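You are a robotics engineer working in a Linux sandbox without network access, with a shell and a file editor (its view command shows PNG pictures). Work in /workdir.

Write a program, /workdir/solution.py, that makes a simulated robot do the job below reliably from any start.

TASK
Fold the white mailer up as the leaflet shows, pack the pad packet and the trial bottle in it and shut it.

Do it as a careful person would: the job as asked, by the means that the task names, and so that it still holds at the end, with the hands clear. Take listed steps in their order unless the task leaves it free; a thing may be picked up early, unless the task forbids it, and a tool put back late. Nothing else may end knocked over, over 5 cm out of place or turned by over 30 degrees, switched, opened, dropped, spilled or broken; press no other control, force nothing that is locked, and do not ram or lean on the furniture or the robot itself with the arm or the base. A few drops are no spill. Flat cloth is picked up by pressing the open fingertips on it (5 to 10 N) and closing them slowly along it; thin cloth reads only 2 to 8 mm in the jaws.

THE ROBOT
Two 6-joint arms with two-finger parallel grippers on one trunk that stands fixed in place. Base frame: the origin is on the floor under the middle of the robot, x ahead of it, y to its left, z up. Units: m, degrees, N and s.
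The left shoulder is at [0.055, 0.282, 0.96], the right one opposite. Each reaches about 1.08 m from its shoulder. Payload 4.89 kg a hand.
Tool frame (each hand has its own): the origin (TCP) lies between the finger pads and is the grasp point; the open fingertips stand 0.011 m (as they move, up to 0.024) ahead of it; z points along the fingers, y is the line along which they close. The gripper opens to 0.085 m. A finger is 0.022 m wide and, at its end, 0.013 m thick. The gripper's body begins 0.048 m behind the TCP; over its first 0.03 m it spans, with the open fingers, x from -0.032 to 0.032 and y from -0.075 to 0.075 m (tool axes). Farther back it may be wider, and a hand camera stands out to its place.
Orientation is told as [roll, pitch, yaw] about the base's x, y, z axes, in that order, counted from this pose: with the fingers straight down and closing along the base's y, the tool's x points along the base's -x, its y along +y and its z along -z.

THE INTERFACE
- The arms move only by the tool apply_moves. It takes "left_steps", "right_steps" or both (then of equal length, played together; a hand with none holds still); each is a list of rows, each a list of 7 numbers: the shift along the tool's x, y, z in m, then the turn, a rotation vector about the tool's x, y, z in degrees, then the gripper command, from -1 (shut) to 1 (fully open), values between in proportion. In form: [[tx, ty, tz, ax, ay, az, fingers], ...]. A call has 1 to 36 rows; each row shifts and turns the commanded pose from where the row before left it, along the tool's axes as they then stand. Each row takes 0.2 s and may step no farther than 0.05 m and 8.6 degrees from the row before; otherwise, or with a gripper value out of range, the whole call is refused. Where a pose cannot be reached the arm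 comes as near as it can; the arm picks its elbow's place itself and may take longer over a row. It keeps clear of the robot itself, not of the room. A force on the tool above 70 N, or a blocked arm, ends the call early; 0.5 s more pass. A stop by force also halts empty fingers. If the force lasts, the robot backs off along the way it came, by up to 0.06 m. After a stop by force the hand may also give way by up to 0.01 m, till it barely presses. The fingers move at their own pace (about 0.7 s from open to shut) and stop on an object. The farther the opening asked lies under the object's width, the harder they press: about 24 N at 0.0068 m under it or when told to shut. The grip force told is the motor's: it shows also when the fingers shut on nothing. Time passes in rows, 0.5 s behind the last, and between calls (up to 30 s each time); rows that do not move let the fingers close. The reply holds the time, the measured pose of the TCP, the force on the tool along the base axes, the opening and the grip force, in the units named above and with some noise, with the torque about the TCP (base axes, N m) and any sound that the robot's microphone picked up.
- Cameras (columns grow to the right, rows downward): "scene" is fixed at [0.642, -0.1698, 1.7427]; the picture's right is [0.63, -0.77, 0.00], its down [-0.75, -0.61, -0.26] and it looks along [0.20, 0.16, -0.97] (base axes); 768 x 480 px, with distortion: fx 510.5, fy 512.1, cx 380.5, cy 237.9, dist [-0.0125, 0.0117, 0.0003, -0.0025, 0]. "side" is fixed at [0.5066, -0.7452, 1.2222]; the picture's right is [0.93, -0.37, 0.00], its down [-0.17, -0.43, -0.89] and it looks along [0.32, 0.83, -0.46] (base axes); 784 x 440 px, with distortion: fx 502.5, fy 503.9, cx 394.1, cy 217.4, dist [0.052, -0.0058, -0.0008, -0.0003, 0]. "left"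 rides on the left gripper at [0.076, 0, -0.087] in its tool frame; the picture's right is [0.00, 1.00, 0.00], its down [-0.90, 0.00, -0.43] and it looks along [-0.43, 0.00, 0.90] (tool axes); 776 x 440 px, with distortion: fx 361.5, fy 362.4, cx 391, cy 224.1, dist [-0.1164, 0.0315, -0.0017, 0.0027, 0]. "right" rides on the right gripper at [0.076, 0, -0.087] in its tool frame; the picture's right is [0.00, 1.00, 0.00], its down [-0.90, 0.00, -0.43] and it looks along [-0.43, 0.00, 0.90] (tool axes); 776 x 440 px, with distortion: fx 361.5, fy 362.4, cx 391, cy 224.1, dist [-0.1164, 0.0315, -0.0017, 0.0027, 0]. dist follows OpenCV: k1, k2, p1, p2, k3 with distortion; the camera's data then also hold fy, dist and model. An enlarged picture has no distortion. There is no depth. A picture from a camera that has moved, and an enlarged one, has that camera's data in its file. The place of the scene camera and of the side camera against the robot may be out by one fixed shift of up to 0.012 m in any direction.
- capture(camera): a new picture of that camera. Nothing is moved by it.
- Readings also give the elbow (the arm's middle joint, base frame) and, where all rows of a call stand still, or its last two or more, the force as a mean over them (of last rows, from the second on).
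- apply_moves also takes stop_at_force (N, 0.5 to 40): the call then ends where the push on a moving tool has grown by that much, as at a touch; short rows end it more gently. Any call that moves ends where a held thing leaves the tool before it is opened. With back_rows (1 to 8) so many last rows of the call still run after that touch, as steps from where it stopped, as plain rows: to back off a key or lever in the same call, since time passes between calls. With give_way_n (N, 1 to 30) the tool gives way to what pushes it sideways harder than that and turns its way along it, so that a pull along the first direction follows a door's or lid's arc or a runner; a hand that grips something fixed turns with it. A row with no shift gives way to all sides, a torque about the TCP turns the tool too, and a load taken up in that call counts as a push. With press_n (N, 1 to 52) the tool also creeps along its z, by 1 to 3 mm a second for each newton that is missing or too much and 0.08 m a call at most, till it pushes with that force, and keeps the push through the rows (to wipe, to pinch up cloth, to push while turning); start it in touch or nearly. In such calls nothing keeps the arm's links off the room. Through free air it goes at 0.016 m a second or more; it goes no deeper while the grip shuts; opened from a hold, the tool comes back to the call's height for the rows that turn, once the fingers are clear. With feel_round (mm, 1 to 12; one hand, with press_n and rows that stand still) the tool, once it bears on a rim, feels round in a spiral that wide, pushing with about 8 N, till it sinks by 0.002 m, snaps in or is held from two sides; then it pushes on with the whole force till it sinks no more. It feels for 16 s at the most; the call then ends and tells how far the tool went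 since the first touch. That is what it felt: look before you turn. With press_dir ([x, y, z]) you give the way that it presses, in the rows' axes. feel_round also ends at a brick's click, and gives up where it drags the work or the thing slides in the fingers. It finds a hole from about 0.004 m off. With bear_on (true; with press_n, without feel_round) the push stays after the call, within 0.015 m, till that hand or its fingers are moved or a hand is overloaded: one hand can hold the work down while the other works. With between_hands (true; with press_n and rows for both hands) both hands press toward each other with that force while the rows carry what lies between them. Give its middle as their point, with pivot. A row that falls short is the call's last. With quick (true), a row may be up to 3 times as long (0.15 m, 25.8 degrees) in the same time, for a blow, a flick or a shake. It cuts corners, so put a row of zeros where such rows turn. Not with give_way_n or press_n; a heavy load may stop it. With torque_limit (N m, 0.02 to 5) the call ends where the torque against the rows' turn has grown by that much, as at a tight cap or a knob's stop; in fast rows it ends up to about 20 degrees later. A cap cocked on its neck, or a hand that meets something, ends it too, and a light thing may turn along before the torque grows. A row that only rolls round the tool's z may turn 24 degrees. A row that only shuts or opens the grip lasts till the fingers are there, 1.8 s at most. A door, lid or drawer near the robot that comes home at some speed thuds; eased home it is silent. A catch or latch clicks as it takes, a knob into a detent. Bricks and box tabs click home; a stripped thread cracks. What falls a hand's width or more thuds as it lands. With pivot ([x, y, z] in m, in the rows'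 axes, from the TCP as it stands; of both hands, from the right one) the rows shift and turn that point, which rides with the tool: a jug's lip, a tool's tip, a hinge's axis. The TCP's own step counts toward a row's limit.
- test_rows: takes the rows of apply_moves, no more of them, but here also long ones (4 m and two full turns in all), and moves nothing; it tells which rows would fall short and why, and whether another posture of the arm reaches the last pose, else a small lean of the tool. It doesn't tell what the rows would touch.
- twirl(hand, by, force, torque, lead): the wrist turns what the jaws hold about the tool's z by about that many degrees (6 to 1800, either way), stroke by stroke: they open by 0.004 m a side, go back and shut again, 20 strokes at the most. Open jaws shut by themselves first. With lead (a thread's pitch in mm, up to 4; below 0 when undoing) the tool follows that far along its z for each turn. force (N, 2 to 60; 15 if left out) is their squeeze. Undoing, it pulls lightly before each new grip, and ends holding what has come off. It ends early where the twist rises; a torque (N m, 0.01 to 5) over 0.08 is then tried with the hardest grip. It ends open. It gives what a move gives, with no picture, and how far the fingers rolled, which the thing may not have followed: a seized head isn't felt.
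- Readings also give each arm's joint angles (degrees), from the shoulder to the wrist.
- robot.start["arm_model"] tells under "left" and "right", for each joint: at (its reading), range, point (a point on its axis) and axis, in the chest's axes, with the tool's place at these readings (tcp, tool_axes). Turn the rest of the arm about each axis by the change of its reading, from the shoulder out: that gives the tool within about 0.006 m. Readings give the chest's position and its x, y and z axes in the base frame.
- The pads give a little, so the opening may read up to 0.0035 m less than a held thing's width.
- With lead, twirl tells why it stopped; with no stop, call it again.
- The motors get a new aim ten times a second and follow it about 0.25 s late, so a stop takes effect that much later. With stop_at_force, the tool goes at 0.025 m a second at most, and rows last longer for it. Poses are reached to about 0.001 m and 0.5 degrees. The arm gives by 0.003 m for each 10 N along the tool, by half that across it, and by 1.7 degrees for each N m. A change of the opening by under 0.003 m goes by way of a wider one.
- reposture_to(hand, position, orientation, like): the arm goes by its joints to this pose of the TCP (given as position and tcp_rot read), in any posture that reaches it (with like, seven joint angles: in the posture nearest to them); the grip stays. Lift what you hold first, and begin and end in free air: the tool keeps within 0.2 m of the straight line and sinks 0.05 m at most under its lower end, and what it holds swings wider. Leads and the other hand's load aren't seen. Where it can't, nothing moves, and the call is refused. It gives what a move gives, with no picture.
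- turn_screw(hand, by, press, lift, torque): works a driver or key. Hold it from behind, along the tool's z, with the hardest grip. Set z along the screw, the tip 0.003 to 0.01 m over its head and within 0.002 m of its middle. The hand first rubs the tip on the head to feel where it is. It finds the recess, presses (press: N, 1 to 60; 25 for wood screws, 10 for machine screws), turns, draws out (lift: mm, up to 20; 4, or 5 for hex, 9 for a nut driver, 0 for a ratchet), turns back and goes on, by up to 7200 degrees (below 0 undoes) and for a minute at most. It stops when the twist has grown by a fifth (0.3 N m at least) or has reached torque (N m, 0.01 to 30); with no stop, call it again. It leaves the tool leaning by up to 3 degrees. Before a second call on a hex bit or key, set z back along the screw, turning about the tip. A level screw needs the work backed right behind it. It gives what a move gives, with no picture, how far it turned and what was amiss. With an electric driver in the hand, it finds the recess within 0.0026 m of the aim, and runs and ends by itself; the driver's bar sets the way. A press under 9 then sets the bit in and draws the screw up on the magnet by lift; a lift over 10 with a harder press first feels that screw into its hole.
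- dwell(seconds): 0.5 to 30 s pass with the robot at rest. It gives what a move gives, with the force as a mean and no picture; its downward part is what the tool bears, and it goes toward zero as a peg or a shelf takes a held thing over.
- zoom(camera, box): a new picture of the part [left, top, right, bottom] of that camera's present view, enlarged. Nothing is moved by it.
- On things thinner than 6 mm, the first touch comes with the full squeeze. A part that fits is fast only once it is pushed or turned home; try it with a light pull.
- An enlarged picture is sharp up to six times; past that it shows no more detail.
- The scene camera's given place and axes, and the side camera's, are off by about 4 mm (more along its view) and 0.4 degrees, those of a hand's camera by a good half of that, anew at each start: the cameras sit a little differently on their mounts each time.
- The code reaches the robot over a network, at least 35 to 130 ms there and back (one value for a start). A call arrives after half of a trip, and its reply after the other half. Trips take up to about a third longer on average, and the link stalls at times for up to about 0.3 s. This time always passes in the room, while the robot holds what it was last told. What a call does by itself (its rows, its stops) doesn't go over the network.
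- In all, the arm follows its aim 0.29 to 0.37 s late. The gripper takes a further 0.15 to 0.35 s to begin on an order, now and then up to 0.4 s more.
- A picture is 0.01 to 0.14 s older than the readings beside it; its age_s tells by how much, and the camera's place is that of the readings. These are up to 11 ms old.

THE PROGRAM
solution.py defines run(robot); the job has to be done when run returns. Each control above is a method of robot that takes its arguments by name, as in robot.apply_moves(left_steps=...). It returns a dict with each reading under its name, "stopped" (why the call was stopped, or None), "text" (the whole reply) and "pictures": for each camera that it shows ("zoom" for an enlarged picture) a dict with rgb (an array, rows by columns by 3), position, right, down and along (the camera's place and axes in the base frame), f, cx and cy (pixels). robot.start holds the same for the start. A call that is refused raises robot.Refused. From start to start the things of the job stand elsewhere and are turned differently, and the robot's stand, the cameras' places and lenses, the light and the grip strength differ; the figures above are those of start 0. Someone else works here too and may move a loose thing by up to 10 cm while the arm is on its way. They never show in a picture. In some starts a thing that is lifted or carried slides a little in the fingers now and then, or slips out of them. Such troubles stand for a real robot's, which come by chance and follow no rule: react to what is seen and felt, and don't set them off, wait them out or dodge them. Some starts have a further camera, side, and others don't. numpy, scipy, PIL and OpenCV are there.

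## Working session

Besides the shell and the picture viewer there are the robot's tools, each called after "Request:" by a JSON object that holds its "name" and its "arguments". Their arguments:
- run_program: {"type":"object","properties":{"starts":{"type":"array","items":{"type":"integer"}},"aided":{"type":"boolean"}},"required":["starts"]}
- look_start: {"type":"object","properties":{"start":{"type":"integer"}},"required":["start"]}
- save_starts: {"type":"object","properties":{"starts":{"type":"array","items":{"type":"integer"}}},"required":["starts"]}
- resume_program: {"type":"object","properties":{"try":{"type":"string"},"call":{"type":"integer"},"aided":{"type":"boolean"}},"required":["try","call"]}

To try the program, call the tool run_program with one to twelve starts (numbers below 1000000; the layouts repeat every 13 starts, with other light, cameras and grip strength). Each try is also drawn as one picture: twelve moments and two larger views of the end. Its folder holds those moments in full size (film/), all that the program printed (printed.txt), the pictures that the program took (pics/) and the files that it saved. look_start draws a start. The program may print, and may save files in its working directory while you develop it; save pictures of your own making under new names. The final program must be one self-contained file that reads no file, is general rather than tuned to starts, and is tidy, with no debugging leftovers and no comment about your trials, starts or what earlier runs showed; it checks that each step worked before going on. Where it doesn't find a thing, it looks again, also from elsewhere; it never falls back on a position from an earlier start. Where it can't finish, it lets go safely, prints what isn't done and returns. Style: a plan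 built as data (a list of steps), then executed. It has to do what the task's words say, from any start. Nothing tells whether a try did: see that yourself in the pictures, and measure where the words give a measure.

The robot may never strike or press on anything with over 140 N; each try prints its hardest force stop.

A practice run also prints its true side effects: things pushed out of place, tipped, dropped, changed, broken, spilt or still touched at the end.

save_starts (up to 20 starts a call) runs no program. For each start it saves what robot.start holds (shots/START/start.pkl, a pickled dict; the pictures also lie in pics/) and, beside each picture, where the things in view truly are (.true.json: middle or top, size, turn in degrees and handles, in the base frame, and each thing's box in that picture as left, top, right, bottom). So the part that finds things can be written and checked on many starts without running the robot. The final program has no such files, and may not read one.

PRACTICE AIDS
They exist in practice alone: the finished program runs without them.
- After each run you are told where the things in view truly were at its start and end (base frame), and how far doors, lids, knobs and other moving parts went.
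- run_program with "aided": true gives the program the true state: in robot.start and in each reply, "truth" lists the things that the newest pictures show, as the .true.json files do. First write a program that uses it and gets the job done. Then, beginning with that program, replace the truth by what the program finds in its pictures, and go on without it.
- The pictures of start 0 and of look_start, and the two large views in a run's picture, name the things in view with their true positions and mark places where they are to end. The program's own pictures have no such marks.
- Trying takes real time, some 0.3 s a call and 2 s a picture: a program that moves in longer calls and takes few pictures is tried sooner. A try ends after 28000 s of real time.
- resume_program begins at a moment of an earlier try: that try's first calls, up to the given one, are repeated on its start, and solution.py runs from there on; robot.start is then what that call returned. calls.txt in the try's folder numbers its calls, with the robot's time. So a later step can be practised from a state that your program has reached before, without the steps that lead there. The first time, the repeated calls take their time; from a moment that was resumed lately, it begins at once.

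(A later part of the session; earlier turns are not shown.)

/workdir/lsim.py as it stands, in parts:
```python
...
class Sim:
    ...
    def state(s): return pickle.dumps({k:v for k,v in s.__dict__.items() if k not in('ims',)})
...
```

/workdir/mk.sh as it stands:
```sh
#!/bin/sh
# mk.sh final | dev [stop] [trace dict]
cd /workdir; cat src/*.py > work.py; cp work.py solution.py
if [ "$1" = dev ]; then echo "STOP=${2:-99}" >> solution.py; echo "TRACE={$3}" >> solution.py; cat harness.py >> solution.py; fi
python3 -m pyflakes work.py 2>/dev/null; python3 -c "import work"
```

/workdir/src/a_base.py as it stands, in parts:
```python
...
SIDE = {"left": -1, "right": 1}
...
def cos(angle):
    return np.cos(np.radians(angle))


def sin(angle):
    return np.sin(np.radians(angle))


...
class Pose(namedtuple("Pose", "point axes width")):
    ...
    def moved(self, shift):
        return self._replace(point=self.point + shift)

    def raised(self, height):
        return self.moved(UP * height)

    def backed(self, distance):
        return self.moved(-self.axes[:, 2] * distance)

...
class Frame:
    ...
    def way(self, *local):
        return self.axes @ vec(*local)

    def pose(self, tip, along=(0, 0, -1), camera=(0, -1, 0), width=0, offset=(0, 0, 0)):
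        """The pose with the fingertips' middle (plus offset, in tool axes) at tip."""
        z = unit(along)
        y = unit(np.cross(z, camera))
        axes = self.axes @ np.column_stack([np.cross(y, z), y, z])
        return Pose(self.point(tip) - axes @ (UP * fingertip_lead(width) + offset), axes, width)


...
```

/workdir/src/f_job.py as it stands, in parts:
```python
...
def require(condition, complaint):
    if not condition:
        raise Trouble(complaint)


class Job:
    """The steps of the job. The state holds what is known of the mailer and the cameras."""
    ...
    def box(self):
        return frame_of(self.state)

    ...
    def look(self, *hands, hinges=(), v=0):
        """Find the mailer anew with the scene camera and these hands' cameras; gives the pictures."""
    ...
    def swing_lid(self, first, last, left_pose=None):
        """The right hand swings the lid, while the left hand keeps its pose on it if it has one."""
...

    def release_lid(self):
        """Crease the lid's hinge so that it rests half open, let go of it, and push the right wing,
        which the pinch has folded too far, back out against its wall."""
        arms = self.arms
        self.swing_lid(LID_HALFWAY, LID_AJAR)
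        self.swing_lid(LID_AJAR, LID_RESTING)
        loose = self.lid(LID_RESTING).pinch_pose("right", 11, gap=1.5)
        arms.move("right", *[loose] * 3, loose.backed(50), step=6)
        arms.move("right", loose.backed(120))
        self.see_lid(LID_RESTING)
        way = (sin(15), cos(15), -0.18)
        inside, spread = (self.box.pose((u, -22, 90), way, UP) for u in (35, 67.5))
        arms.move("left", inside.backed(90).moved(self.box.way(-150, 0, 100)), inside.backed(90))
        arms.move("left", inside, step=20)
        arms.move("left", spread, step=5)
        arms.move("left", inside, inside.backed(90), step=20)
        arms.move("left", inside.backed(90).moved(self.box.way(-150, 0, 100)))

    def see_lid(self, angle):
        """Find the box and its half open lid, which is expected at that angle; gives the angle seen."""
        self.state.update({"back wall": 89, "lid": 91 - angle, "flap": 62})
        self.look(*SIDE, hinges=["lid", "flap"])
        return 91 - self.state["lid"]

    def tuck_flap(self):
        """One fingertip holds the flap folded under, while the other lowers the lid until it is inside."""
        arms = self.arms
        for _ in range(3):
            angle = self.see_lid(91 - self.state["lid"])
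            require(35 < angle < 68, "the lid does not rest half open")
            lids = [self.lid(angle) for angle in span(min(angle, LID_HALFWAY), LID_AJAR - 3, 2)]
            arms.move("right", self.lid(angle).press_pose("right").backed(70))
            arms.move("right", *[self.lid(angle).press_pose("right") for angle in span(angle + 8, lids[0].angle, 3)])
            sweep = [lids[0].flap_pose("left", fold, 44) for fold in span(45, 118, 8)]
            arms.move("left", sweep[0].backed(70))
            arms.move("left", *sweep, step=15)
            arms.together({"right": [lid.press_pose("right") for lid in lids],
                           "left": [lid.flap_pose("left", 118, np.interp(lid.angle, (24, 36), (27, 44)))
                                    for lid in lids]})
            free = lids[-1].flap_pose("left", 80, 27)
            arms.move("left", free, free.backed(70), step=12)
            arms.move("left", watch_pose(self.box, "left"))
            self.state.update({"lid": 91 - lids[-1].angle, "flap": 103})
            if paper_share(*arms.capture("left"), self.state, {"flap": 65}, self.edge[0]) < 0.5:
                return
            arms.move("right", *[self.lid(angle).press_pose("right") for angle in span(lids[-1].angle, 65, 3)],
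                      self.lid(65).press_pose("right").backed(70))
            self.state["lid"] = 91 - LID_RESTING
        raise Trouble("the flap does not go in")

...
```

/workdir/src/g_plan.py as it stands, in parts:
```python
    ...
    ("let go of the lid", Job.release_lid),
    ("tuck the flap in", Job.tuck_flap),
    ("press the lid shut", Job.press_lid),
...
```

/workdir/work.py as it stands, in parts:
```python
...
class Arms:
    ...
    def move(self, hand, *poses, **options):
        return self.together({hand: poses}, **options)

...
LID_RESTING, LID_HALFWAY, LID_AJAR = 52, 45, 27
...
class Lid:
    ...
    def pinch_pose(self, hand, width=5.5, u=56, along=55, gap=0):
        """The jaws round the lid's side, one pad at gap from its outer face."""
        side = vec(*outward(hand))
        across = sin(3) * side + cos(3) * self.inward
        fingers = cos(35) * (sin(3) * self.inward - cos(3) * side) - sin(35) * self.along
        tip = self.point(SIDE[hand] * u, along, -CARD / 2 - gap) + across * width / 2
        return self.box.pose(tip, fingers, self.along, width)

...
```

```bash
cd /workdir && python3 - <<'E'
p='/workdir/src/f_job.py'; s=open(p).read()
a=s.index('    def release_lid('); b=s.index('    def see_lid(')
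s=s[:a]+'''    def release_lid(self):
        """Crease the lid's hinge so that it rests half open, and let go of it."""
        arms, lid = self.arms, self.lid(LID_RESTING)
        self.swing_lid(LID_HALFWAY, LID_AJAR)
        self.swing_lid(LID_AJAR, LID_RESTING)
        arms.move("right", *[lid.pinch_pose("right", width) for width in (9, 13, 18, 24, 30, 36, 36)])
        clear = lid.pinch_pose("right", 36, 125, 100)
        arms.move("right", lid.pinch_pose("right", 36, 85, 72), clear, clear.backed(60), step=12)
        self.state.update({"back wall": 89, "lid": 91 - LID_RESTING, "flap": 62})

    def spread_wing(self):
        """Reach in under the lid and push the right wing, which the pinch has folded too far, out to its wall."""
        arms = self.arms
        self.see_lid()
        inside, spread = (self.box.pose((u, -22, 92), (sin(12), cos(12), -0.2), (-sin(20), 0, cos(20)))
                          for u in (35, 66))
        before = inside.backed(90)
        aside = before.moved(self.box.way(-170, 0, 110))
        arms.move("left", aside, before)
        arms.move("left", inside, step=20)
        arms.move("left", spread, step=5)
        arms.move("left", inside, before, step=20)
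        arms.move("left", aside)

'''+s[b:]
a=s.index('    def see_lid('); b=s.index('    def tuck_flap(')
s=s[:a]+'''    def see_lid(self):
        """Find the box and its half open lid; gives the angle by which that is raised."""
        self.look(*SIDE, hinges=["lid", "flap"])
        require(35 < 91 - self.state["lid"] < 68, "the lid does not rest half open")
        return 91 - self.state["lid"]

'''+s[b:]
s=s.replace('''            angle = self.see_lid(91 - self.state["lid"])
            require(35 < angle < 68, "the lid does not rest half open")
''','''            angle = self.see_lid()
''').replace('''            self.state["lid"] = 91 - LID_RESTING
''','''            self.state.update({"lid": 91 - LID_RESTING, "flap": 62})
''')
open(p,'w').write(s)
p='/workdir/src/g_plan.py'; s=open(p).read()
s=s.replace('''    ("tuck the flap in"''','''    ("set the right wing square", Job.spread_wing),
    ("tuck the flap in"''')
open(p,'w').write(s)
E
./mk.sh final; sed -i "s/SNAP=.*/SNAP=('spread_wing','tuck_flap')/" tmp/lid.py; time python3 tmp/lid.py 2>&1 | sed -n '/let go of the lid/,$p' | cut -c1-240
```

```text
== let go of the lid
 L1243 [685.8   5.5] -89.5 B=91 lid=62 fl=67 Lw=87 Rw=172     touched: R:pada>lid 23.7; R:padb>Rlidwg 24.4; 
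 L1243 [685.7   5.9] -89.6 B=91 lid=37 fl=67 Lw=87 Rw=172     touched: R:pada>lid 24.2; R:padb>Rlidwg 25.6; 
 L1279 [687.8  15. ] -88.8 B=91 lid=38 fl=66 Lw=87 Rw=106     touched: R:pada>lid 3.5; R:padb>Rlidwg 2.7; 
 L1281 [687.7  15. ] -88.8 B=91 lid=38 fl=65 Lw=87 Rw=98     touched: R:pada>lid 1.1; 
== set the right wing square
 L1300 [687.8  15. ] -88.8 B=91 lid=38 fl=65 Lw=87 Rw=97     touched:  
 L1292 [687.8  15. ] -88.8 B=91 lid=38 fl=64 Lw=87 Rw=97     touched:  
 L1293 [687.8  15. ] -88.8 B=91 lid=38 fl=64 Lw=87 Rw=96     touched:  
 L1294 [687.7  15. ] -88.8 B=91 lid=38 fl=64 Lw=87 Rw=90     touched: L:backa>Rlidwg 0.1; 
 L1295 [687.7  15. ] -88.8 B=91 lid=38 fl=63 Lw=87 Rw=90     touched:  
 L1296 [687.7  15. ] -88.8 B=91 lid=38 fl=63 Lw=87 Rw=91     touched:  
== tuck the flap in
 L1300 [687.7  15. ] -88.8 B=91 lid=38 fl=63 Lw=87 Rw=91     touched:  
 L1310 [687.7  15. ] -88.8 B=91 lid=37 fl=63 Lw=87 Rw=91     touched:  
 L1311 [687.7  15. ] -88.8 B=91 lid=41 fl=63 Lw=87 Rw=91     touched: R:pada>lid 0.7; 
 L1313 [687.7  15. ] -88.8 B=91 lid=41 fl=62 Lw=87 Rw=91     touched: R:pada>lid 0.6; 
 L1314 [688.   14.9] -88.9 B=82 lid=56 fl=107 Lw=87 Rw=91     touched: R:pada>lid 0.5; L:pada>tuck 0.4; L:padb>tuck 0.4; 
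 L1315 [688.3  14.9] -89.0 B=84 lid=72 fl=103 Lw=87 Rw=91     touched: R:pada>lid 3.0; L:pada>tuck 1.0; L:padb>tuck 1.1; 
 L1319 [688.4  14.9] -89.0 B=84 lid=72 fl=94 Lw=87 Rw=91     touched: R:pada>lid 2.5; L:pada>tuck 0.9; L:padb>tuck 1.1; 
 L1320 [688.4  14.9] -89.0 B=84 lid=72 fl=94 Lw=87 Rw=91     touched: R:pada>lid 0.3; 
== press the lid shut
 L1334 [688.4  14.9] -89.0 B=87 lid=95 fl=84 Lw=87 Rw=91     touched: R:pada>lid 6.7; R:padb>lid 1.4; 
 L1335 [688.4  14.9] -89.0 B=88 lid=95 fl=84 Lw=87 Rw=91     touched:  
 L1336 [688.4  14.9] -89.0 B=88 lid=95 fl=84 Lw=87 Rw=91     touched:  
== square the box up
 L1358 [688.4  14.9] -89.0 B=88 lid=94 fl=85 Lw=87 Rw=91     touched:  
 L1359 [688.4  14.9] -89.0 B=88 lid=94 fl=85 Lw=87 Rw=91     touched:  
 L1361 [688.4  14.9] -89.0 B=88 lid=94 fl=85 Lw=87 Rw=91     touched: L:pada>Fw 0.1; L:padb>Fw 0.0; 
 L1362 [687.3  14.9] -89.0 B=91 lid=92 fl=88 Lw=87 Rw=91     touched: R:pada>Bw 5.6; R:padb>Bw 5.2; L:pada>Fw 2.3; L:padb>Fw 2.3; 
 L1363 [687.3  14.9] -89.0 B=91 lid=92 fl=88 Lw=87 Rw=91     touched:  
 L1364 [687.3  14.9] -89.0 B=91 lid=92 fl=88 Lw=87 Rw=91     touched:  
 L1365 [687.3  14.9] -89.0 B=91 lid=92 fl=88 Lw=87 Rw=91     touched:  
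real	0m15.357s
user	0m15.442s
sys	0m0.085s
```

```bash
cd /workdir && ./mk.sh dev 99 "27:('scene',),28:('scene',),29:('scene',)" && tail -3 solution.py | cut -c1-80; nproc; free -g | head -2; df -h . | tail -1
```

```text
    if isinstance(b,tuple) and b and b[0]=='F': return Frame(*b[1:])
    if isinstance(b,dict): return {k:_load(v) for k,v in b.items()}
    return b
2
               total        used        free      shared  buff/cache   available
Mem:               3           0           3           0           0           3
/dev/vda        252G  2.1G   80G   3% /
```

View /workdir/tmp/m.png

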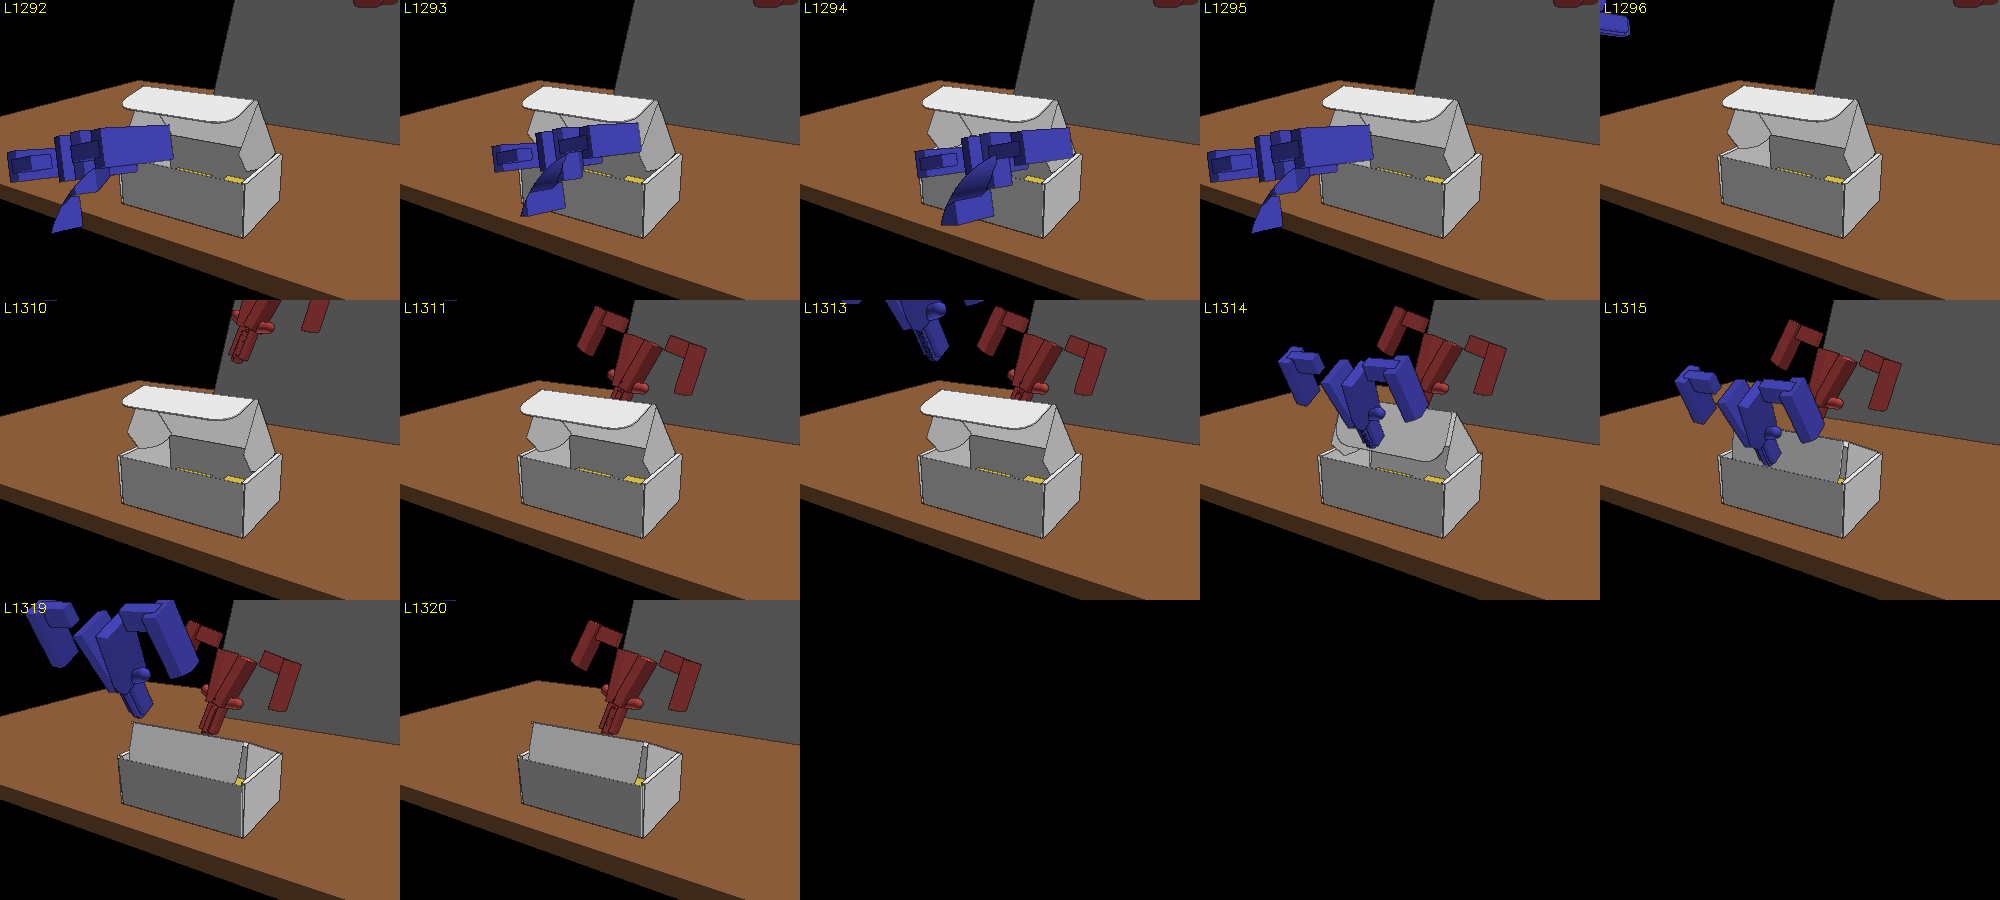

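Request:
{"name": "run_program", "arguments": {"starts": [1,5,104,107,108,110,111,113], "aided": true}}

```text
start 1: the program ran to its end; ended at 693 s after 409 calls; force stops 0; side effects: none; picture: runs/059_start1/film.png
truly, at the start (base frame, m): white mailer middle [0.768, -0.103, 0.741], turned -130.0 degrees; pad packet middle [0.708, 0.136, 0.749], turned 163.0 degrees; white mailer inside top [0.771, -0.106, 0.742], turned -130.0 degrees; trial bottle middle [0.752, -0.415, 0.75], turned -88.0 degrees; white mailer right inner wall middle [0.648, -0.246, 0.741], turned to 0.0 degrees (shut 90.0, open 0.0); white mailer right wall top middle [0.67, -0.22, 0.741], turned to 0.0 degrees (shut 90.0, open 0.0); white mailer left front ear middle [0.772, 0.033, 0.741], turned to -0.0 degrees (shut 90.0, open 0.0); white mailer front wall middle [0.702, -0.049, 0.741], turned to 0.0 degrees (shut 90.0, open 0.0); white mailer right outer wall middle [0.692, -0.194, 0.741], turned to -0.0 degrees (shut 90.0, open 0.0); white mailer right back ear middle [0.763, -0.239, 0.741], turned to 0.0 degrees (shut 90.0, open 0.0); white mailer right lid wing middle [0.833, -0.291, 0.741], turned to 0.0 degrees (shut 90.0, open 0.0); white mailer right front ear middle [0.635, -0.131, 0.741], turned to -0.0 degrees (shut 90.0, open 0.0); white mailer left outer wall middle [0.844, -0.013, 0.741], turned to -0.0 degrees (shut 90.0, open 0.0); white mailer left wall top middle [0.866, 0.013, 0.741], turned to 0.0 degrees (shut 90.0, open 0.0); white mailer left inner wall middle [0.887, 0.039, 0.741], turned to 0.0 degrees (shut 90.0, open 0.0); white mailer back wall middle [0.833, -0.158, 0.741], turned to -0.0 degrees (shut 90.0, open 0.0)
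truly, at the end (base frame, m): white mailer middle [0.688, -0.003, 0.741], turned -100.0 degrees; pad packet middle [0.7, 0.03, 0.751], turned 170.0 degrees; white mailer inside top [0.692, -0.004, 0.742], turned -100.0 degrees; trial bottle middle [0.683, -0.043, 0.752], turned -11.0 degrees
truly, parts that move: white mailer right inner wall turns from 90 (shut) to 0 (open) degrees: 0 at the start, 0 to 105.6 on the way, 90.3 at the end; white mailer right wall top turns from 90 (shut) to 0 (open) degrees: 0 at the start, 0 to 102 on the way, 89.1 at the end; white mailer left front ear turns from 90 (shut) to 0 (open) degrees: -0 at the start, -0 to 166.3 on the way, 89.5 at the end; white mailer front wall turns from 90 (shut) to 0 (open) degrees: 0 at the start, -72.1 to 90.9 on the way, 89.2 at the end; white mailer right outer wall turns from 90 (shut) to 0 (open) degrees: -0 at the start, -3.6 to 90.4 on the way, 89.6 at the end; white mailer right back ear turns from 90 (shut) to 0 (open) degrees: 0 at the start, -6.1 to 162.7 on the way, 89.5 at the end; white mailer right lid wing turns from 90 (shut) to 0 (open) degrees: 0 at the start, 0 to 172 on the way, 89.6 at the end; white mailer right front ear turns from 90 (shut) to 0 (open) degrees: -0 at the start, -0 to 161.5 on the way, 89.5 at the end
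 tilt 0 | LBe=90 LFe=90 Liw=92 Llidwg=87 Low=90 Lwt=88 lid=34 Riw=90 Rlidwg=90 Row=90 Rwt=89 tuck=61
  .373 L1310 ('r', array([-1.,  1., -1.]), 0.0) [-1.1  0.6  0.9] 0.4 0 Bw=90 Fw=89 Llidwg=87 Lwt=88 lid=34 RBe=90 RFe=90 Riw=90 Rlidwg=90 Row=90 Rwt=89 tuck=61
  .375 L1311 ('r', array([1., 1., 1.]), 0.0) [-0.8 -2.4  0.9] 0.4 0 Bw=90 Fw=89 Llidwg=88 Lwt=88 lid=43 RBe=90 RFe=90 Riw=90 Rlidwg=90 Row=90 Rwt=89 tuck=61
  .377 L1313 ('l', array([-0., -0., -0.]), 0.2) [-0.8 -3.4  0.9] 0.4 0 Bw=90 Fw=89 LBe=90 Llidwg=88 Lwt=88 lid=43 RBe=90 Riw=90 Rlidwg=90 Row=90 Rwt=89 tuck=61
  .379 L1314 ('l', array([-0., -1.,  1.]), 0.2) [2.4 7.9 0.9] -5.6 0 Bw=90 Fw=89 LFe=90 Liw=92 Llidwg=88 Lwt=88 lid=50 RBe=90 Riw=90 Rlidwg=90 Rwt=89 tuck=113
  .381 L1315 ('l', array([-0., -2., -1.]), 0.2) ('r', array([0., 3., 2.]), 0.0) [2.5 5.9 0.9] -5.6 0 Bw=90 Fw=89 LFe=90 Llidwg=88 Lwt=88 lid=67 RBe=90 Riw=90 Rlidwg=90 Row=90 Rwt=89 tuck=113
  .383 L1319 ('l', array([-1.,  0., -0.]), 0.2) [2.6 4.9 0.9] -5.6 0 Bw=90 Fw=89 Llidwg=88 Lwt=88 lid=68 RBe=90 RFe=90 Riw=90 Rlidwg=90 Row=90 Rwt=89 tuck=103
  .385 L1320 ('l', array([-0.,  1.,  0.]), 85.4) [2.6 4.9 0.9] -5.6 0 Bw=90 Fw=89 Llidwg=88 Lwt=88 lid=68 RBe=90 RFe=90 Riw=90 Rlidwg=90 Row=90 Rwt=89 tuck=103
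   share 0.01 left flap
== 30 press the lid shut  call 387 t=663.0 real=1135 drift [-0.8  1.   0.7] [ 0.7 -0.2  0.8] w 85.4 0.0
   fit #393 q=0.71 [687.6  -2.8 740.1 -99.8] {} err [-0.3  0.5  0.2] tilt 0 | Bw=90 Fw=89 LBe=90 LFe=90 Liw=92 Llidwg=89 Low=90 Lwt=88 lid=68 RBe=90 RFe=90 Riw=90 Rlidwg=90 Row=90 Rwt=89 tuck=103
   share 0.00 left lid
   share 0.00 left flap
   share 0.00 left left wing
   share 0.00 right lid
   share 0.00 right flap
   share 0.00 right right wing
== 31 square the box up  call 394 t=672.0 real=1152 drift [-0.8  1.   0.7] [ 1.3 -0.4  0.8] w 85.4 85.0
   fit #404 q=0.76 [ 687.1   -3.7  740.1 -100.3] {} err [ 0.9 -0.8 -0.3] tilt 0 | Bw=90 Fw=89 LBe=90 LFe=90 Liw=92 Llidwg=89 Low=90 Lwt=88 lid=68 RBe=90 RFe=90 Riw=90 Rlidwg=90 Row=90 Rwt=89 tuck=103
   share 0.00 left lid
   share 0.00 left flap
   share 0.00 left left wing
   share 0.00 right lid
   share 0.00 right flap
   share 0.00 right right wing
== 32 take the hands away  call 405 t=689.3 real=1176 drift [-0.8  0.4  0. ] [0.7 0.4 1.5] w 85.2 85.0
END Bw=90 Fw=89 LBe=90 LFe=90 Liw=92 Llidwg=89 Low=90 Lwt=88 lid=68 RBe=90 RFe=90 Riw=90 Rlidwg=90 Row=90 Rwt=89 tuck=103 {'pad packet': array([-35.5,   6.7,  10.9]), 'trial bottle': array([39.4,  3. , 11.9])}

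start 5: the program ran to its end; ended at 773 s after 463 calls; force stops 0; side effects: none; picture: runs/059_start5/film.png
truly, at the start (base frame, m): white mailer middle [0.802, -0.09, 0.741], turned 42.0 degrees; pad packet middle [0.775, 0.238, 0.749], turned -36.0 degrees; white mailer inside top [0.799, -0.087, 0.742], turned 42.0 degrees; trial bottle middle [0.985, -0.239, 0.75], turned -35.0 degrees; white mailer tuck flap middle [0.635, 0.098, 0.741], turned to -0.0 degrees (shut 90.0, open 0.0); white mailer right lid wing middle [0.764, 0.105, 0.741], turned to 0.0 degrees (shut 90.0, open 0.0); white mailer lid middle [0.689, 0.037, 0.741], turned to -0.0 degrees (shut 90.0, open 0.0); white mailer left inner wall middle [0.663, -0.213, 0.741], turned to -0.0 degrees (shut 90.0, open 0.0); white mailer left wall top middle [0.688, -0.191, 0.741], turned to -0.0 degrees (shut 90.0, open 0.0); white mailer left front ear middle [0.778, -0.223, 0.741], turned to -0.0 degrees (shut 90.0, open 0.0); white mailer right back ear middle [0.826, 0.044, 0.741], turned to 0.0 degrees (shut 90.0, open 0.0); white mailer left outer wall middle [0.714, -0.168, 0.741], turned to -0.0 degrees (shut 90.0, open 0.0); white mailer left lid wing middle [0.613, -0.03, 0.741], turned to 0.0 degrees (shut 90.0, open 0.0); white mailer back wall middle [0.745, -0.026, 0.741], turned to -0.0 degrees (shut 90.0, open 0.0); white mailer left back ear middle [0.666, -0.098, 0.741], turned to 0.0 degrees (shut 90.0, open 0.0)
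truly, at the end (base frame, m): white mailer middle [0.778, -0.054, 0.741], turned -123.0 degrees; pad packet middle [0.802, -0.03, 0.751], turned -33.0 degrees; white mailer inside top [0.781, -0.056, 0.742], turned -123.0 degrees; trial bottle middle [0.758, -0.091, 0.752], turned -33.0 degrees; white mailer lid middle [0.784, -0.058, 0.833], turned to 57.0 degrees (shut 90.0, open 0.0); white mailer right lid wing middle [0.73, -0.116, 0.813], turned to 89.0 degrees (shut 90.0, open 0.0); white mailer tuck flap middle [0.723, -0.018, 0.861], turned to 29.3 degrees (shut 90.0, open 0.0); white mailer back wall middle [0.822, -0.083, 0.773], turned to 91.2 degrees (shut 90.0, open 0.0); white mailer right wall top middle [0.732, -0.124, 0.805], turned to 89.0 degrees (shut 90.0, open 0.0); white mailer left lid wing middle [0.816, 0.014, 0.813], turned to 88.4 degrees (shut 90.0, open 0.0); white mailer left wall top middle [0.824, 0.016, 0.805], turned to 88.2 degrees (shut 90.0, open 0.0); white mailer right inner wall middle [0.734, -0.122, 0.774], turned to 90.3 degrees (shut 90.0, open 0.0); white mailer right back ear middle [0.756, -0.14, 0.771], turned to 89.5 degrees (shut 90.0, open 0.0); white mailer right outer wall middle [0.731, -0.126, 0.773], turned to 89.6 degrees (shut 90.0, open 0.0); white mailer front wall middle [0.73, -0.023, 0.772], turned to 83.6 degrees (shut 90.0, open 0.0); white mailer right front ear middle [0.704, -0.106, 0.774], turned to 89.4 degrees (shut 90.0, open 0.0)
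truly, parts that move: white mailer tuck flap turns from 90 (shut) to 0 (open) degrees: -0 at the start, -0 to 102.1 on the way, 29.3 at the end; white mailer right lid wing turns from 90 (shut) to 0 (open) degrees: 0 at the start, 0 to 172 on the way, 89 at the end; white mailer lid turns from 90 (shut) to 0 (open) degrees: -0 at the start, -1.1 to 88.1 on the way, 57 at the end; white mailer left inner wall turns from 90 (shut) to 0 (open) degrees: -0 at the start, -0 to 100.7 on the way, 91.2 at the end; white mailer left wall top turns from 90 (shut) to 0 (open) degrees: -0 at the start, -0.1 to 102.8 on the way, 88.2 at the end; white mailer left front ear turns from 90 (shut) to 0 (open) degrees: -0 at the start, -0 to 166.3 on the way, 89.4 at the end; white mailer right back ear turns from 90 (shut) to 0 (open) degrees: 0 at the start, -5.4 to 160.5 on the way, 89.5 at the end; white mailer left outer wall turns from 90 (shut) to 0 (open) degrees: -0 at the start, -0.2 to 90.4 on the way, 89.6 at the end
LFe=89 Liw=91 Llidwg=88 Low=90 Lwt=88 lid=55 RBe=90 RFe=89 Riw=90 Rlidwg=89 Row=90 Rwt=89 tuck=29
   fit #445 q=0.43 [ 782.   -48.8  740.2 -122.4] {} err [ 1.2 -0.4  0.6] tilt 0 | Bw=91 Fw=84 LFe=89 Liw=91 Llidwg=88 Low=90 Lwt=88 lid=55 RBe=90 RFe=89 Riw=90 Rlidwg=89 Row=90 Rwt=89 tuck=29
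   fit #445 q=0.22 [ 759.8  -83.2  740.2 -122.6] {} err [42.2 -0.6  0.4] tilt 0 | Bw=91 Fw=84 LFe=89 Liw=91 Llidwg=88 Low=90 Lwt=88 lid=55 RBe=90 RFe=89 Riw=90 Rlidwg=89 Row=90 Rwt=89 tuck=29
   fit #445 q=0.12 [ 775.6   81.1  740.2 -128.9] {} err [-95.9 -86.7  -5.9] tilt 0 | Bw=91 Fw=84 LFe=89 Liw=91 Llidwg=88 Low=90 Lwt=88 lid=55 RBe=90 RFe=89 Riw=90 Rlidwg=89 Row=90 Rwt=89 tuck=29
   share 0.87 left lid
   fit #452 q=0.43 [ 779.   -52.2  740.2 -122.1] {} err [ 0.7 -0.7 -0.1] tilt 0 | Bw=91 Fw=84 LFe=89 Liw=91 Llidwg=88 Low=90 Lwt=88 lid=56 RBe=90 RFe=89 Riw=90 Rlidwg=89 Row=90 Rwt=89 tuck=29
   fit #452 q=0.42 [ 779.   -52.2  740.2 -122.1] {} err [ 0.7 -0.7 -0.1] tilt 0 | Bw=91 Fw=84 LFe=89 Liw=91 Llidwg=88 Low=90 Lwt=88 lid=56 RBe=90 RFe=89 Riw=90 Rlidwg=89 Row=90 Rwt=89 tuck=29
   fit #452 q=0.21 [ 757.3  -86.4  740.2 -122.3] {} err [41.2 -0.8 -0.3] tilt 0 | Bw=91 Fw=84 LFe=89 Liw=91 Llidwg=88 Low=90 Lwt=88 lid=56 RBe=90 RFe=89 Riw=90 Rlidwg=89 Row=90 Rwt=89 tuck=29
   fit #452 q=0.42 [ 779.   -52.2  740.2 -122.1] {} err [ 0.7 -0.7 -0.1] tilt 0 | Bw=91 Fw=84 LFe=89 Liw=91 Llidwg=88 Low=90 Lwt=88 lid=56 RBe=90 RFe=89 Riw=90 Rlidwg=89 Row=90 Rwt=89 tuck=29
   share 0.85 left lid
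   fit #459 q=0.43 [ 777.7  -54.5  740.2 -123.4] {} err [ 0.6  0.  -0.4] tilt 0 | Bw=91 Fw=84 LFe=89 Liw=91 Llidwg=88 Low=90 Lwt=88 lid=57 RBe=90 RFe=89 Riw=90 Rlidwg=89 Row=90 Rwt=89 tuck=29
   fit #459 q=0.43 [ 777.6  -54.6  740.2 -123.4] {} err [ 0.7  0.  -0.4] tilt 0 | Bw=91 Fw=84 LFe=89 Liw=91 Llidwg=88 Low=90 Lwt=88 lid=57 RBe=90 RFe=89 Riw=90 Rlidwg=89 Row=90 Rwt=89 tuck=29
   fit #459 q=0.21 [ 755.2  -88.2  740.2 -123.5] {} err [41.1 -0.2 -0.5] tilt 0 | Bw=91 Fw=84 LFe=89 Liw=91 Llidwg=88 Low=90 Lwt=88 lid=57 RBe=90 RFe=89 Riw=90 Rlidwg=89 Row=90 Rwt=89 tuck=29
   fit #459 q=0.43 [ 777.6  -54.6  740.2 -123.4] {} err [ 0.7  0.  -0.4] tilt 0 | Bw=91 Fw=84 LFe=89 Liw=91 Llidwg=88 Low=90 Lwt=88 lid=57 RBe=90 RFe=89 Riw=90 Rlidwg=89 Row=90 Rwt=89 tuck=29
   share 0.83 left lid
FAILED Trouble('the lid does not stay down') [('press_lid', 'raise Trouble("the lid does not stay down")')]
Bw=91 Fw=84 LFe=89 Liw=91 Llidwg=88 Low=90 Lwt=88 lid=57 RBe=90 RFe=89 Riw=90 Rlidwg=89 Row=90 Rwt=89 tuck=29

start 104: the program ran to its end; ended at 682 s after 405 calls; force stops 0; side effects: none; picture: runs/059_start104/film.png
truly, at the start (base frame, m): white mailer middle [0.729, -0.036, 0.741], turned -55.0 degrees; pad packet middle [0.858, 0.331, 0.749], turned 96.0 degrees; white mailer inside top [0.732, -0.034, 0.742], turned -55.0 degrees; trial bottle middle [0.777, -0.315, 0.75], turned 146.0 degrees; white mailer right front ear middle [0.721, -0.172, 0.741], turned to -0.0 degrees (shut 90.0, open 0.0); white mailer front wall middle [0.659, -0.085, 0.741], turned to 0.0 degrees (shut 90.0, open 0.0); white mailer right outer wall middle [0.796, -0.133, 0.741], turned to -0.0 degrees (shut 90.0, open 0.0); white mailer right wall top middle [0.815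, -0.162, 0.741], turned to 0.0 degrees (shut 90.0, open 0.0); white mailer left front ear middle [0.599, 0.004, 0.741], turned to -0.0 degrees (shut 90.0, open 0.0); white mailer right inner wall middle [0.835, -0.189, 0.741], turned to 0.0 degrees (shut 90.0, open 0.0); white mailer left outer wall middle [0.662, 0.061, 0.741], turned to -0.0 degrees (shut 90.0, open 0.0); white mailer right back ear middle [0.859, -0.077, 0.741], turned to 0.0 degrees (shut 90.0, open 0.0); white mailer back wall middle [0.799, 0.012, 0.741], turned to -0.0 degrees (shut 90.0, open 0.0); white mailer left wall top middle [0.642, 0.089, 0.741], turned to -0.0 degrees (shut 90.0, open 0.0); white mailer left inner wall middle [0.623, 0.117, 0.741], turned to -0.0 degrees (shut 90.0, open 0.0); white mailer left back ear middle [0.737, 0.099, 0.741], turned to 0.0 degrees (shut 90.0, open 0.0)
truly, at the end (base frame, m): white mailer middle [0.69, -0.001, 0.741], turned -97.0 degrees; pad packet middle [0.696, 0.031, 0.751], turned 173.0 degrees; white mailer inside top [0.694, -0.002, 0.742], turned -97.0 degrees; trial bottle middle [0.687, -0.04, 0.752], turned 171.0 degrees
truly, parts that move: white mailer right front ear turns from 90 (shut) to 0 (open) degrees: -0 at the start, -0 to 164 on the way, 89.5 at the end; white mailer front wall turns from 90 (shut) to 0 (open) degrees: 0 at the start, -68.3 to 90 on the way, 88.9 at the end; white mailer right outer wall turns from 90 (shut) to 0 (open) degrees: -0 at the start, -3.7 to 90.4 on the way, 89.6 at the end; white mailer right wall top turns from 90 (shut) to 0 (open) degrees: 0 at the start, 0 to 103.2 on the way, 88.5 at the end; white mailer left front ear turns from 90 (shut) to 0 (open) degrees: -0 at the start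, -0 to 163.8 on the way, 89.5 at the end; white mailer right inner wall turns from 90 (shut) to 0 (open) degrees: 0 at the start, -0.1 to 105.4 on the way, 90.8 at the end; white mailer left outer wall turns from 90 (shut) to 0 (open) degrees: -0 at the start, -0 to 90.4 on the way, 89.6 at the end; white mailer right back ear turns from 90 (shut) to 0 (open) degrees: 0 at the start, -4.4 to 163 on the way, 89.5 at the end
'r', array([1., 3., 2.]), 0.1) [4.8 8.4 0.9] -5.6 0 Bw=91 Fw=88 LFe=90 Llidwg=88 Lwt=88 lid=67 RBe=90 Riw=91 Rlidwg=89 Row=90 Rwt=88 tuck=106
  .379 L1319 ('l', array([-0., -1.,  1.]), 0.1) [3.9 7.3 0.9] -5.6 0 Bw=91 Fw=88 Llidwg=88 Lwt=88 lid=68 RBe=90 RFe=90 Riw=91 Rlidwg=89 Row=90 Rwt=88 tuck=103
  .381 L1320 ('l', array([-0., -0.,  0.]), 85.1) [3.9 7.3 0.9] -5.6 0 Bw=91 Fw=88 Llidwg=88 Lwt=88 lid=68 RBe=90 RFe=90 Riw=91 Rlidwg=89 Row=90 Rwt=88 tuck=103
   share 0.00 left flap
== 30 press the lid shut  call 383 t=651.0 real=1161 drift [-0.  -0.6 -0.2] [ 1.4 -0.7  0.3] w 85.1 0.1
   fit #389 q=0.52 [691.9   8.7 740.1 -96.8] {} err [-9.7 -0.2  0.2] tilt 0 | Bw=91 Fw=88 LBe=90 LFe=90 Liw=91 Llidwg=89 Low=90 Lwt=88 lid=68 RBe=90 RFe=90 Riw=91 Rlidwg=89 Row=90 Rwt=88 tuck=103
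   fit #389 q=0.07 [795.9  81.  740.1 -38.7] {} err [ 30.5 129.6  58.3] tilt 0 | Bw=91 Fw=88 LBe=90 LFe=90 Liw=91 Llidwg=89 Low=90 Lwt=88 lid=68 RBe=90 RFe=90 Riw=91 Rlidwg=89 Row=90 Rwt=88 tuck=103
   fit #389 q=0.52 [691.9   8.7 740.1 -96.8] {} err [-9.7 -0.2  0.2] tilt 0 | Bw=91 Fw=88 LBe=90 LFe=90 Liw=91 Llidwg=89 Low=90 Lwt=88 lid=68 RBe=90 RFe=90 Riw=91 Rlidwg=89 Row=90 Rwt=88 tuck=103
   fit #389 q=0.52 [691.9   8.7 740.1 -96.8] {} err [-9.7 -0.2  0.2] tilt 0 | Bw=91 Fw=88 LBe=90 LFe=90 Liw=91 Llidwg=89 Low=90 Lwt=88 lid=68 RBe=90 RFe=90 Riw=91 Rlidwg=89 Row=90 Rwt=88 tuck=103
   share 0.06 left lid
   share 0.00 left flap
   share 0.00 left left wing
   share 0.00 right lid
   share 0.00 right flap
   share 0.00 right right wing
== 31 square the box up  call 390 t=660.8 real=1180 drift [ 0.  -0.6 -0.2] [ 1.4 -0.1 -0.5] w 85.1 84.8
   fit #400 q=0.54 [690.4   8.5 740.1 -97.2] {} err [-9.5 -0.7 -0.2] tilt 0 | Bw=91 Fw=88 LBe=90 LFe=90 Liw=91 Llidwg=89 Low=90 Lwt=88 lid=68 RBe=90 RFe=90 Riw=91 Rlidwg=89 Row=90 Rwt=88 tuck=103
   fit #400 q=0.63 [689.2  -1.3 740.1 -97.1] {} err [ 0.4 -0.7 -0.1] tilt 0 | Bw=91 Fw=88 LBe=90 LFe=90 Liw=91 Llidwg=89 Low=90 Lwt=88 lid=68 RBe=90 RFe=90 Riw=91 Rlidwg=89 Row=90 Rwt=88 tuck=103
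   share 0.00 left lid
   share 0.00 left flap
   share 0.00 left left wing
   share 0.00 right lid
   share 0.00 right flap
   share 0.00 right right wing
== 32 take the hands away  call 401 t=678.4 real=1205 drift [ 0.3 -1.   0.4] [ 1.6 -0.4 -0.1] w 84.8 85.1
END Bw=91 Fw=88 LBe=90 LFe=90 Liw=91 Llidwg=89 Low=90 Lwt=88 lid=68 RBe=90 RFe=90 Riw=91 Rlidwg=89 Row=90 Rwt=88 tuck=103 {'pad packet': array([-32.9,   2.7,  10.9]), 'trial bottle': array([38.6,  2.6, 11.9])}

start 107: the program ran to its end; ended at 509 s after 305 calls; force stops 0; side effects: none; picture: runs/059_start107/film.png
truly, at the start (base frame, m): white mailer middle [0.757, -0.059, 0.741], turned -69.0 degrees; pad packet middle [0.81, 0.25, 0.749], turned -168.0 degrees; white mailer inside top [0.76, -0.057, 0.742], turned -69.0 degrees; trial bottle middle [0.771, -0.324, 0.75], turned -167.0 degrees; white mailer left inner wall middle [0.691, 0.115, 0.741], turned to 0.0 degrees (shut 90.0, open 0.0); white mailer right front ear middle [0.716, -0.189, 0.741], turned to -0.0 degrees (shut 90.0, open 0.0); white mailer left wall top middle [0.703, 0.084, 0.741], turned to 0.0 degrees (shut 90.0, open 0.0); white mailer right inner wall middle [0.823, -0.233, 0.741], turned to 0.0 degrees (shut 90.0, open 0.0); white mailer right wall top middle [0.811, -0.201, 0.741], turned to 0.0 degrees (shut 90.0, open 0.0); white mailer right outer wall middle [0.798, -0.169, 0.741], turned to -0.0 degrees (shut 90.0, open 0.0); white mailer left outer wall middle [0.715, 0.052, 0.741], turned to -0.0 degrees (shut 90.0, open 0.0); white mailer left back ear middle [0.797, 0.071, 0.741], turned to 0.0 degrees (shut 90.0, open 0.0); white mailer front wall middle [0.677, -0.089, 0.741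], turned to 0.0 degrees (shut 90.0, open 0.0); white mailer left front ear middle [0.64, 0.012, 0.741], turned to -0.0 degrees (shut 90.0, open 0.0); white mailer left lid wing middle [0.88, 0.097, 0.741], turned to 0.0 degrees (shut 90.0, open 0.0); white mailer right back ear middle [0.873, -0.129, 0.741], turned to 0.0 degrees (shut 90.0, open 0.0)
truly, at the end (base frame, m): white mailer middle [0.665, 0.11, 0.813], turned -79.0 degrees; pad packet middle [0.682, 0.076, 0.774], turned -169.0 degrees; white mailer inside top [0.669, 0.11, 0.813], turned -79.0 degrees; trial bottle middle [0.698, -0.028, 0.75], turned -177.0 degrees; white mailer left outer wall middle [0.662, 0.129, 0.903], turned to 89.6 degrees (shut 90.0, open 0.0); white mailer left front ear middle [0.632, 0.123, 0.9], turned to 89.5 degrees (shut 90.0, open 0.0); white mailer left back ear middle [0.692, 0.134, 0.9], turned to 89.5 degrees (shut 90.0, open 0.0); white mailer left inner wall middle [0.662, 0.126, 0.899], turned to 90.8 degrees (shut 90.0, open 0.0); white mailer left wall top middle [0.667, 0.101, 0.918], turned to 88.5 degrees (shut 90.0, open 0.0); white mailer left lid wing middle [0.727, 0.076, 0.961], turned to 1.1 degrees (shut 90.0, open 0.0); white mailer front wall middle [0.617, 0.074, 0.83], turned to 89.2 degrees (shut 90.0, open 0.0); white mailer back wall middle [0.723, 0.094, 0.83], turned to 89.1 degrees (shut 90.0, open 0.0); white mailer tuck flap middle [0.751, -0.043, 0.919], turned to 0.4 degrees (shut 90.0, open 0.0)
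truly, parts that move: white mailer left inner wall turns from 90 (shut) to 0 (open) degrees: 0 at the start, 0 to 107.3 on the way, 90.8 at the end; white mailer right front ear turns from 90 (shut) to 0 (open) degrees: -0 at the start, -0 to 161.4 on the way, 89.5 at the end; white mailer left wall top turns from 90 (shut) to 0 (open) degrees: 0 at the start, 0 to 103.8 on the way, 88.5 at the end; white mailer right inner wall turns from 90 (shut) to 0 (open) degrees: 0 at the start, 0 to 101.9 on the way, 83.2 at the end; white mailer right wall top turns from 90 (shut) to 0 (open) degrees: 0 at the start, 0 to 103.9 on the way, 97.1 at the end; white mailer right outer wall turns from 90 (shut) to 0 (open) degrees: -0 at the start, -3.6 to 90.4 on the way, 89.6 at the end; white mailer left outer wall turns from 90 (shut) to 0 (open) degrees: -0 at the start, -0 to 90.4 on the way, 89.6 at the end; white mailer left back ear turns from 90 (shut) to 0 (open) degrees: 0 at the start, 0 to 159.8 on the way, 89.5 at the end
ked; the commanded pose now l
   fit #262 q=0.53 [687.3  14.5 740.1 -87.9] {'back wall': 90} err [ 0.5 -0.8  0.1] tilt 0 | Bw=89 Fw=89 LBe=90 LFe=90 Liw=91 Low=90 Lwt=88 RBe=90 RFe=90 Riw=91 Row=90 Rwt=90
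   fit #262 q=0.54 [687.1  14.6 740.1 -87.8] {'back wall': 90} err [ 0.4 -1.   0.2] tilt 0 | Bw=89 Fw=89 LBe=90 LFe=90 Liw=91 Low=90 Lwt=88 RBe=90 RFe=90 Riw=91 Row=90 Rwt=90
   fit #262 q=0.54 [687.1  14.6 740.1 -87.8] {'back wall': 90} err [ 0.4 -1.   0.2] tilt 0 | Bw=89 Fw=89 LBe=90 LFe=90 Liw=91 Low=90 Lwt=88 RBe=90 RFe=90 Riw=91 Row=90 Rwt=90
   fit #262 q=0.54 [687.1  14.6 740.1 -87.8] {'back wall': 90} err [ 0.4 -1.   0.2] tilt 0 | Bw=89 Fw=89 LBe=90 LFe=90 Liw=91 Low=90 Lwt=88 RBe=90 RFe=90 Riw=91 Row=90 Rwt=90
   detail 0.020 right
   detail 0.166 left
   saw scene trial bottle [ 733.9 -383.8] [ 2.1 -0.2] 0.0
   saw right trial bottle [ 735.9 -383.1] [ 0.1 -0.9] 0.0
   fit #276 q=0.63 [691.8  14.3 740.1 -87. ] {'back wall': 91} err [0.9 3.8 1. ] tilt 0 | Bw=89 Fw=89 LBe=90 LFe=90 Liw=91 Low=90 Lwt=88 RBe=90 RFe=90 Riw=91 Row=90 Rwt=90
   stop 278 stopped in row 15 (right hand): the force on the tool changed by as much as was asked; the commanded pose now 
   fit #284 q=0.30 [684.   30.1 740.1 -83.4] {'back wall': 91} err [81.3  7.6 -5.4] tilt 0 | Bw=89 Fw=89 LBe=90 LFe=90 Liw=91 Low=90 Lwt=88 RBe=90 RFe=90 Riw=91 Row=90 Rwt=89
   fit #284 q=0.24 [ 695.1 -373.3  740.1 -107.1] {'back wall': 96} err [453.8 168.6 -29.1] tilt 0 | Bw=89 Fw=89 LBe=90 LFe=90 Liw=91 Low=90 Lwt=88 RBe=90 RFe=90 Riw=91 Row=90 Rwt=89
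   fit #284 q=0.57 [667.8 108.3 740.1 -78.4] {'back wall': 90} err [ 1.9  0.4 -0.4] tilt 0 | Bw=89 Fw=89 LBe=90 LFe=90 Liw=91 Low=90 Lwt=88 RBe=90 RFe=90 Riw=91 Row=90 Rwt=89
   fit #284 q=0.56 [667.8 108.3 740.1 -78.5] {'back wall': 90} err [ 1.8  0.5 -0.5] tilt 0 | Bw=89 Fw=89 LBe=90 LFe=90 Liw=91 Low=90 Lwt=88 RBe=90 RFe=90 Riw=91 Row=90 Rwt=89
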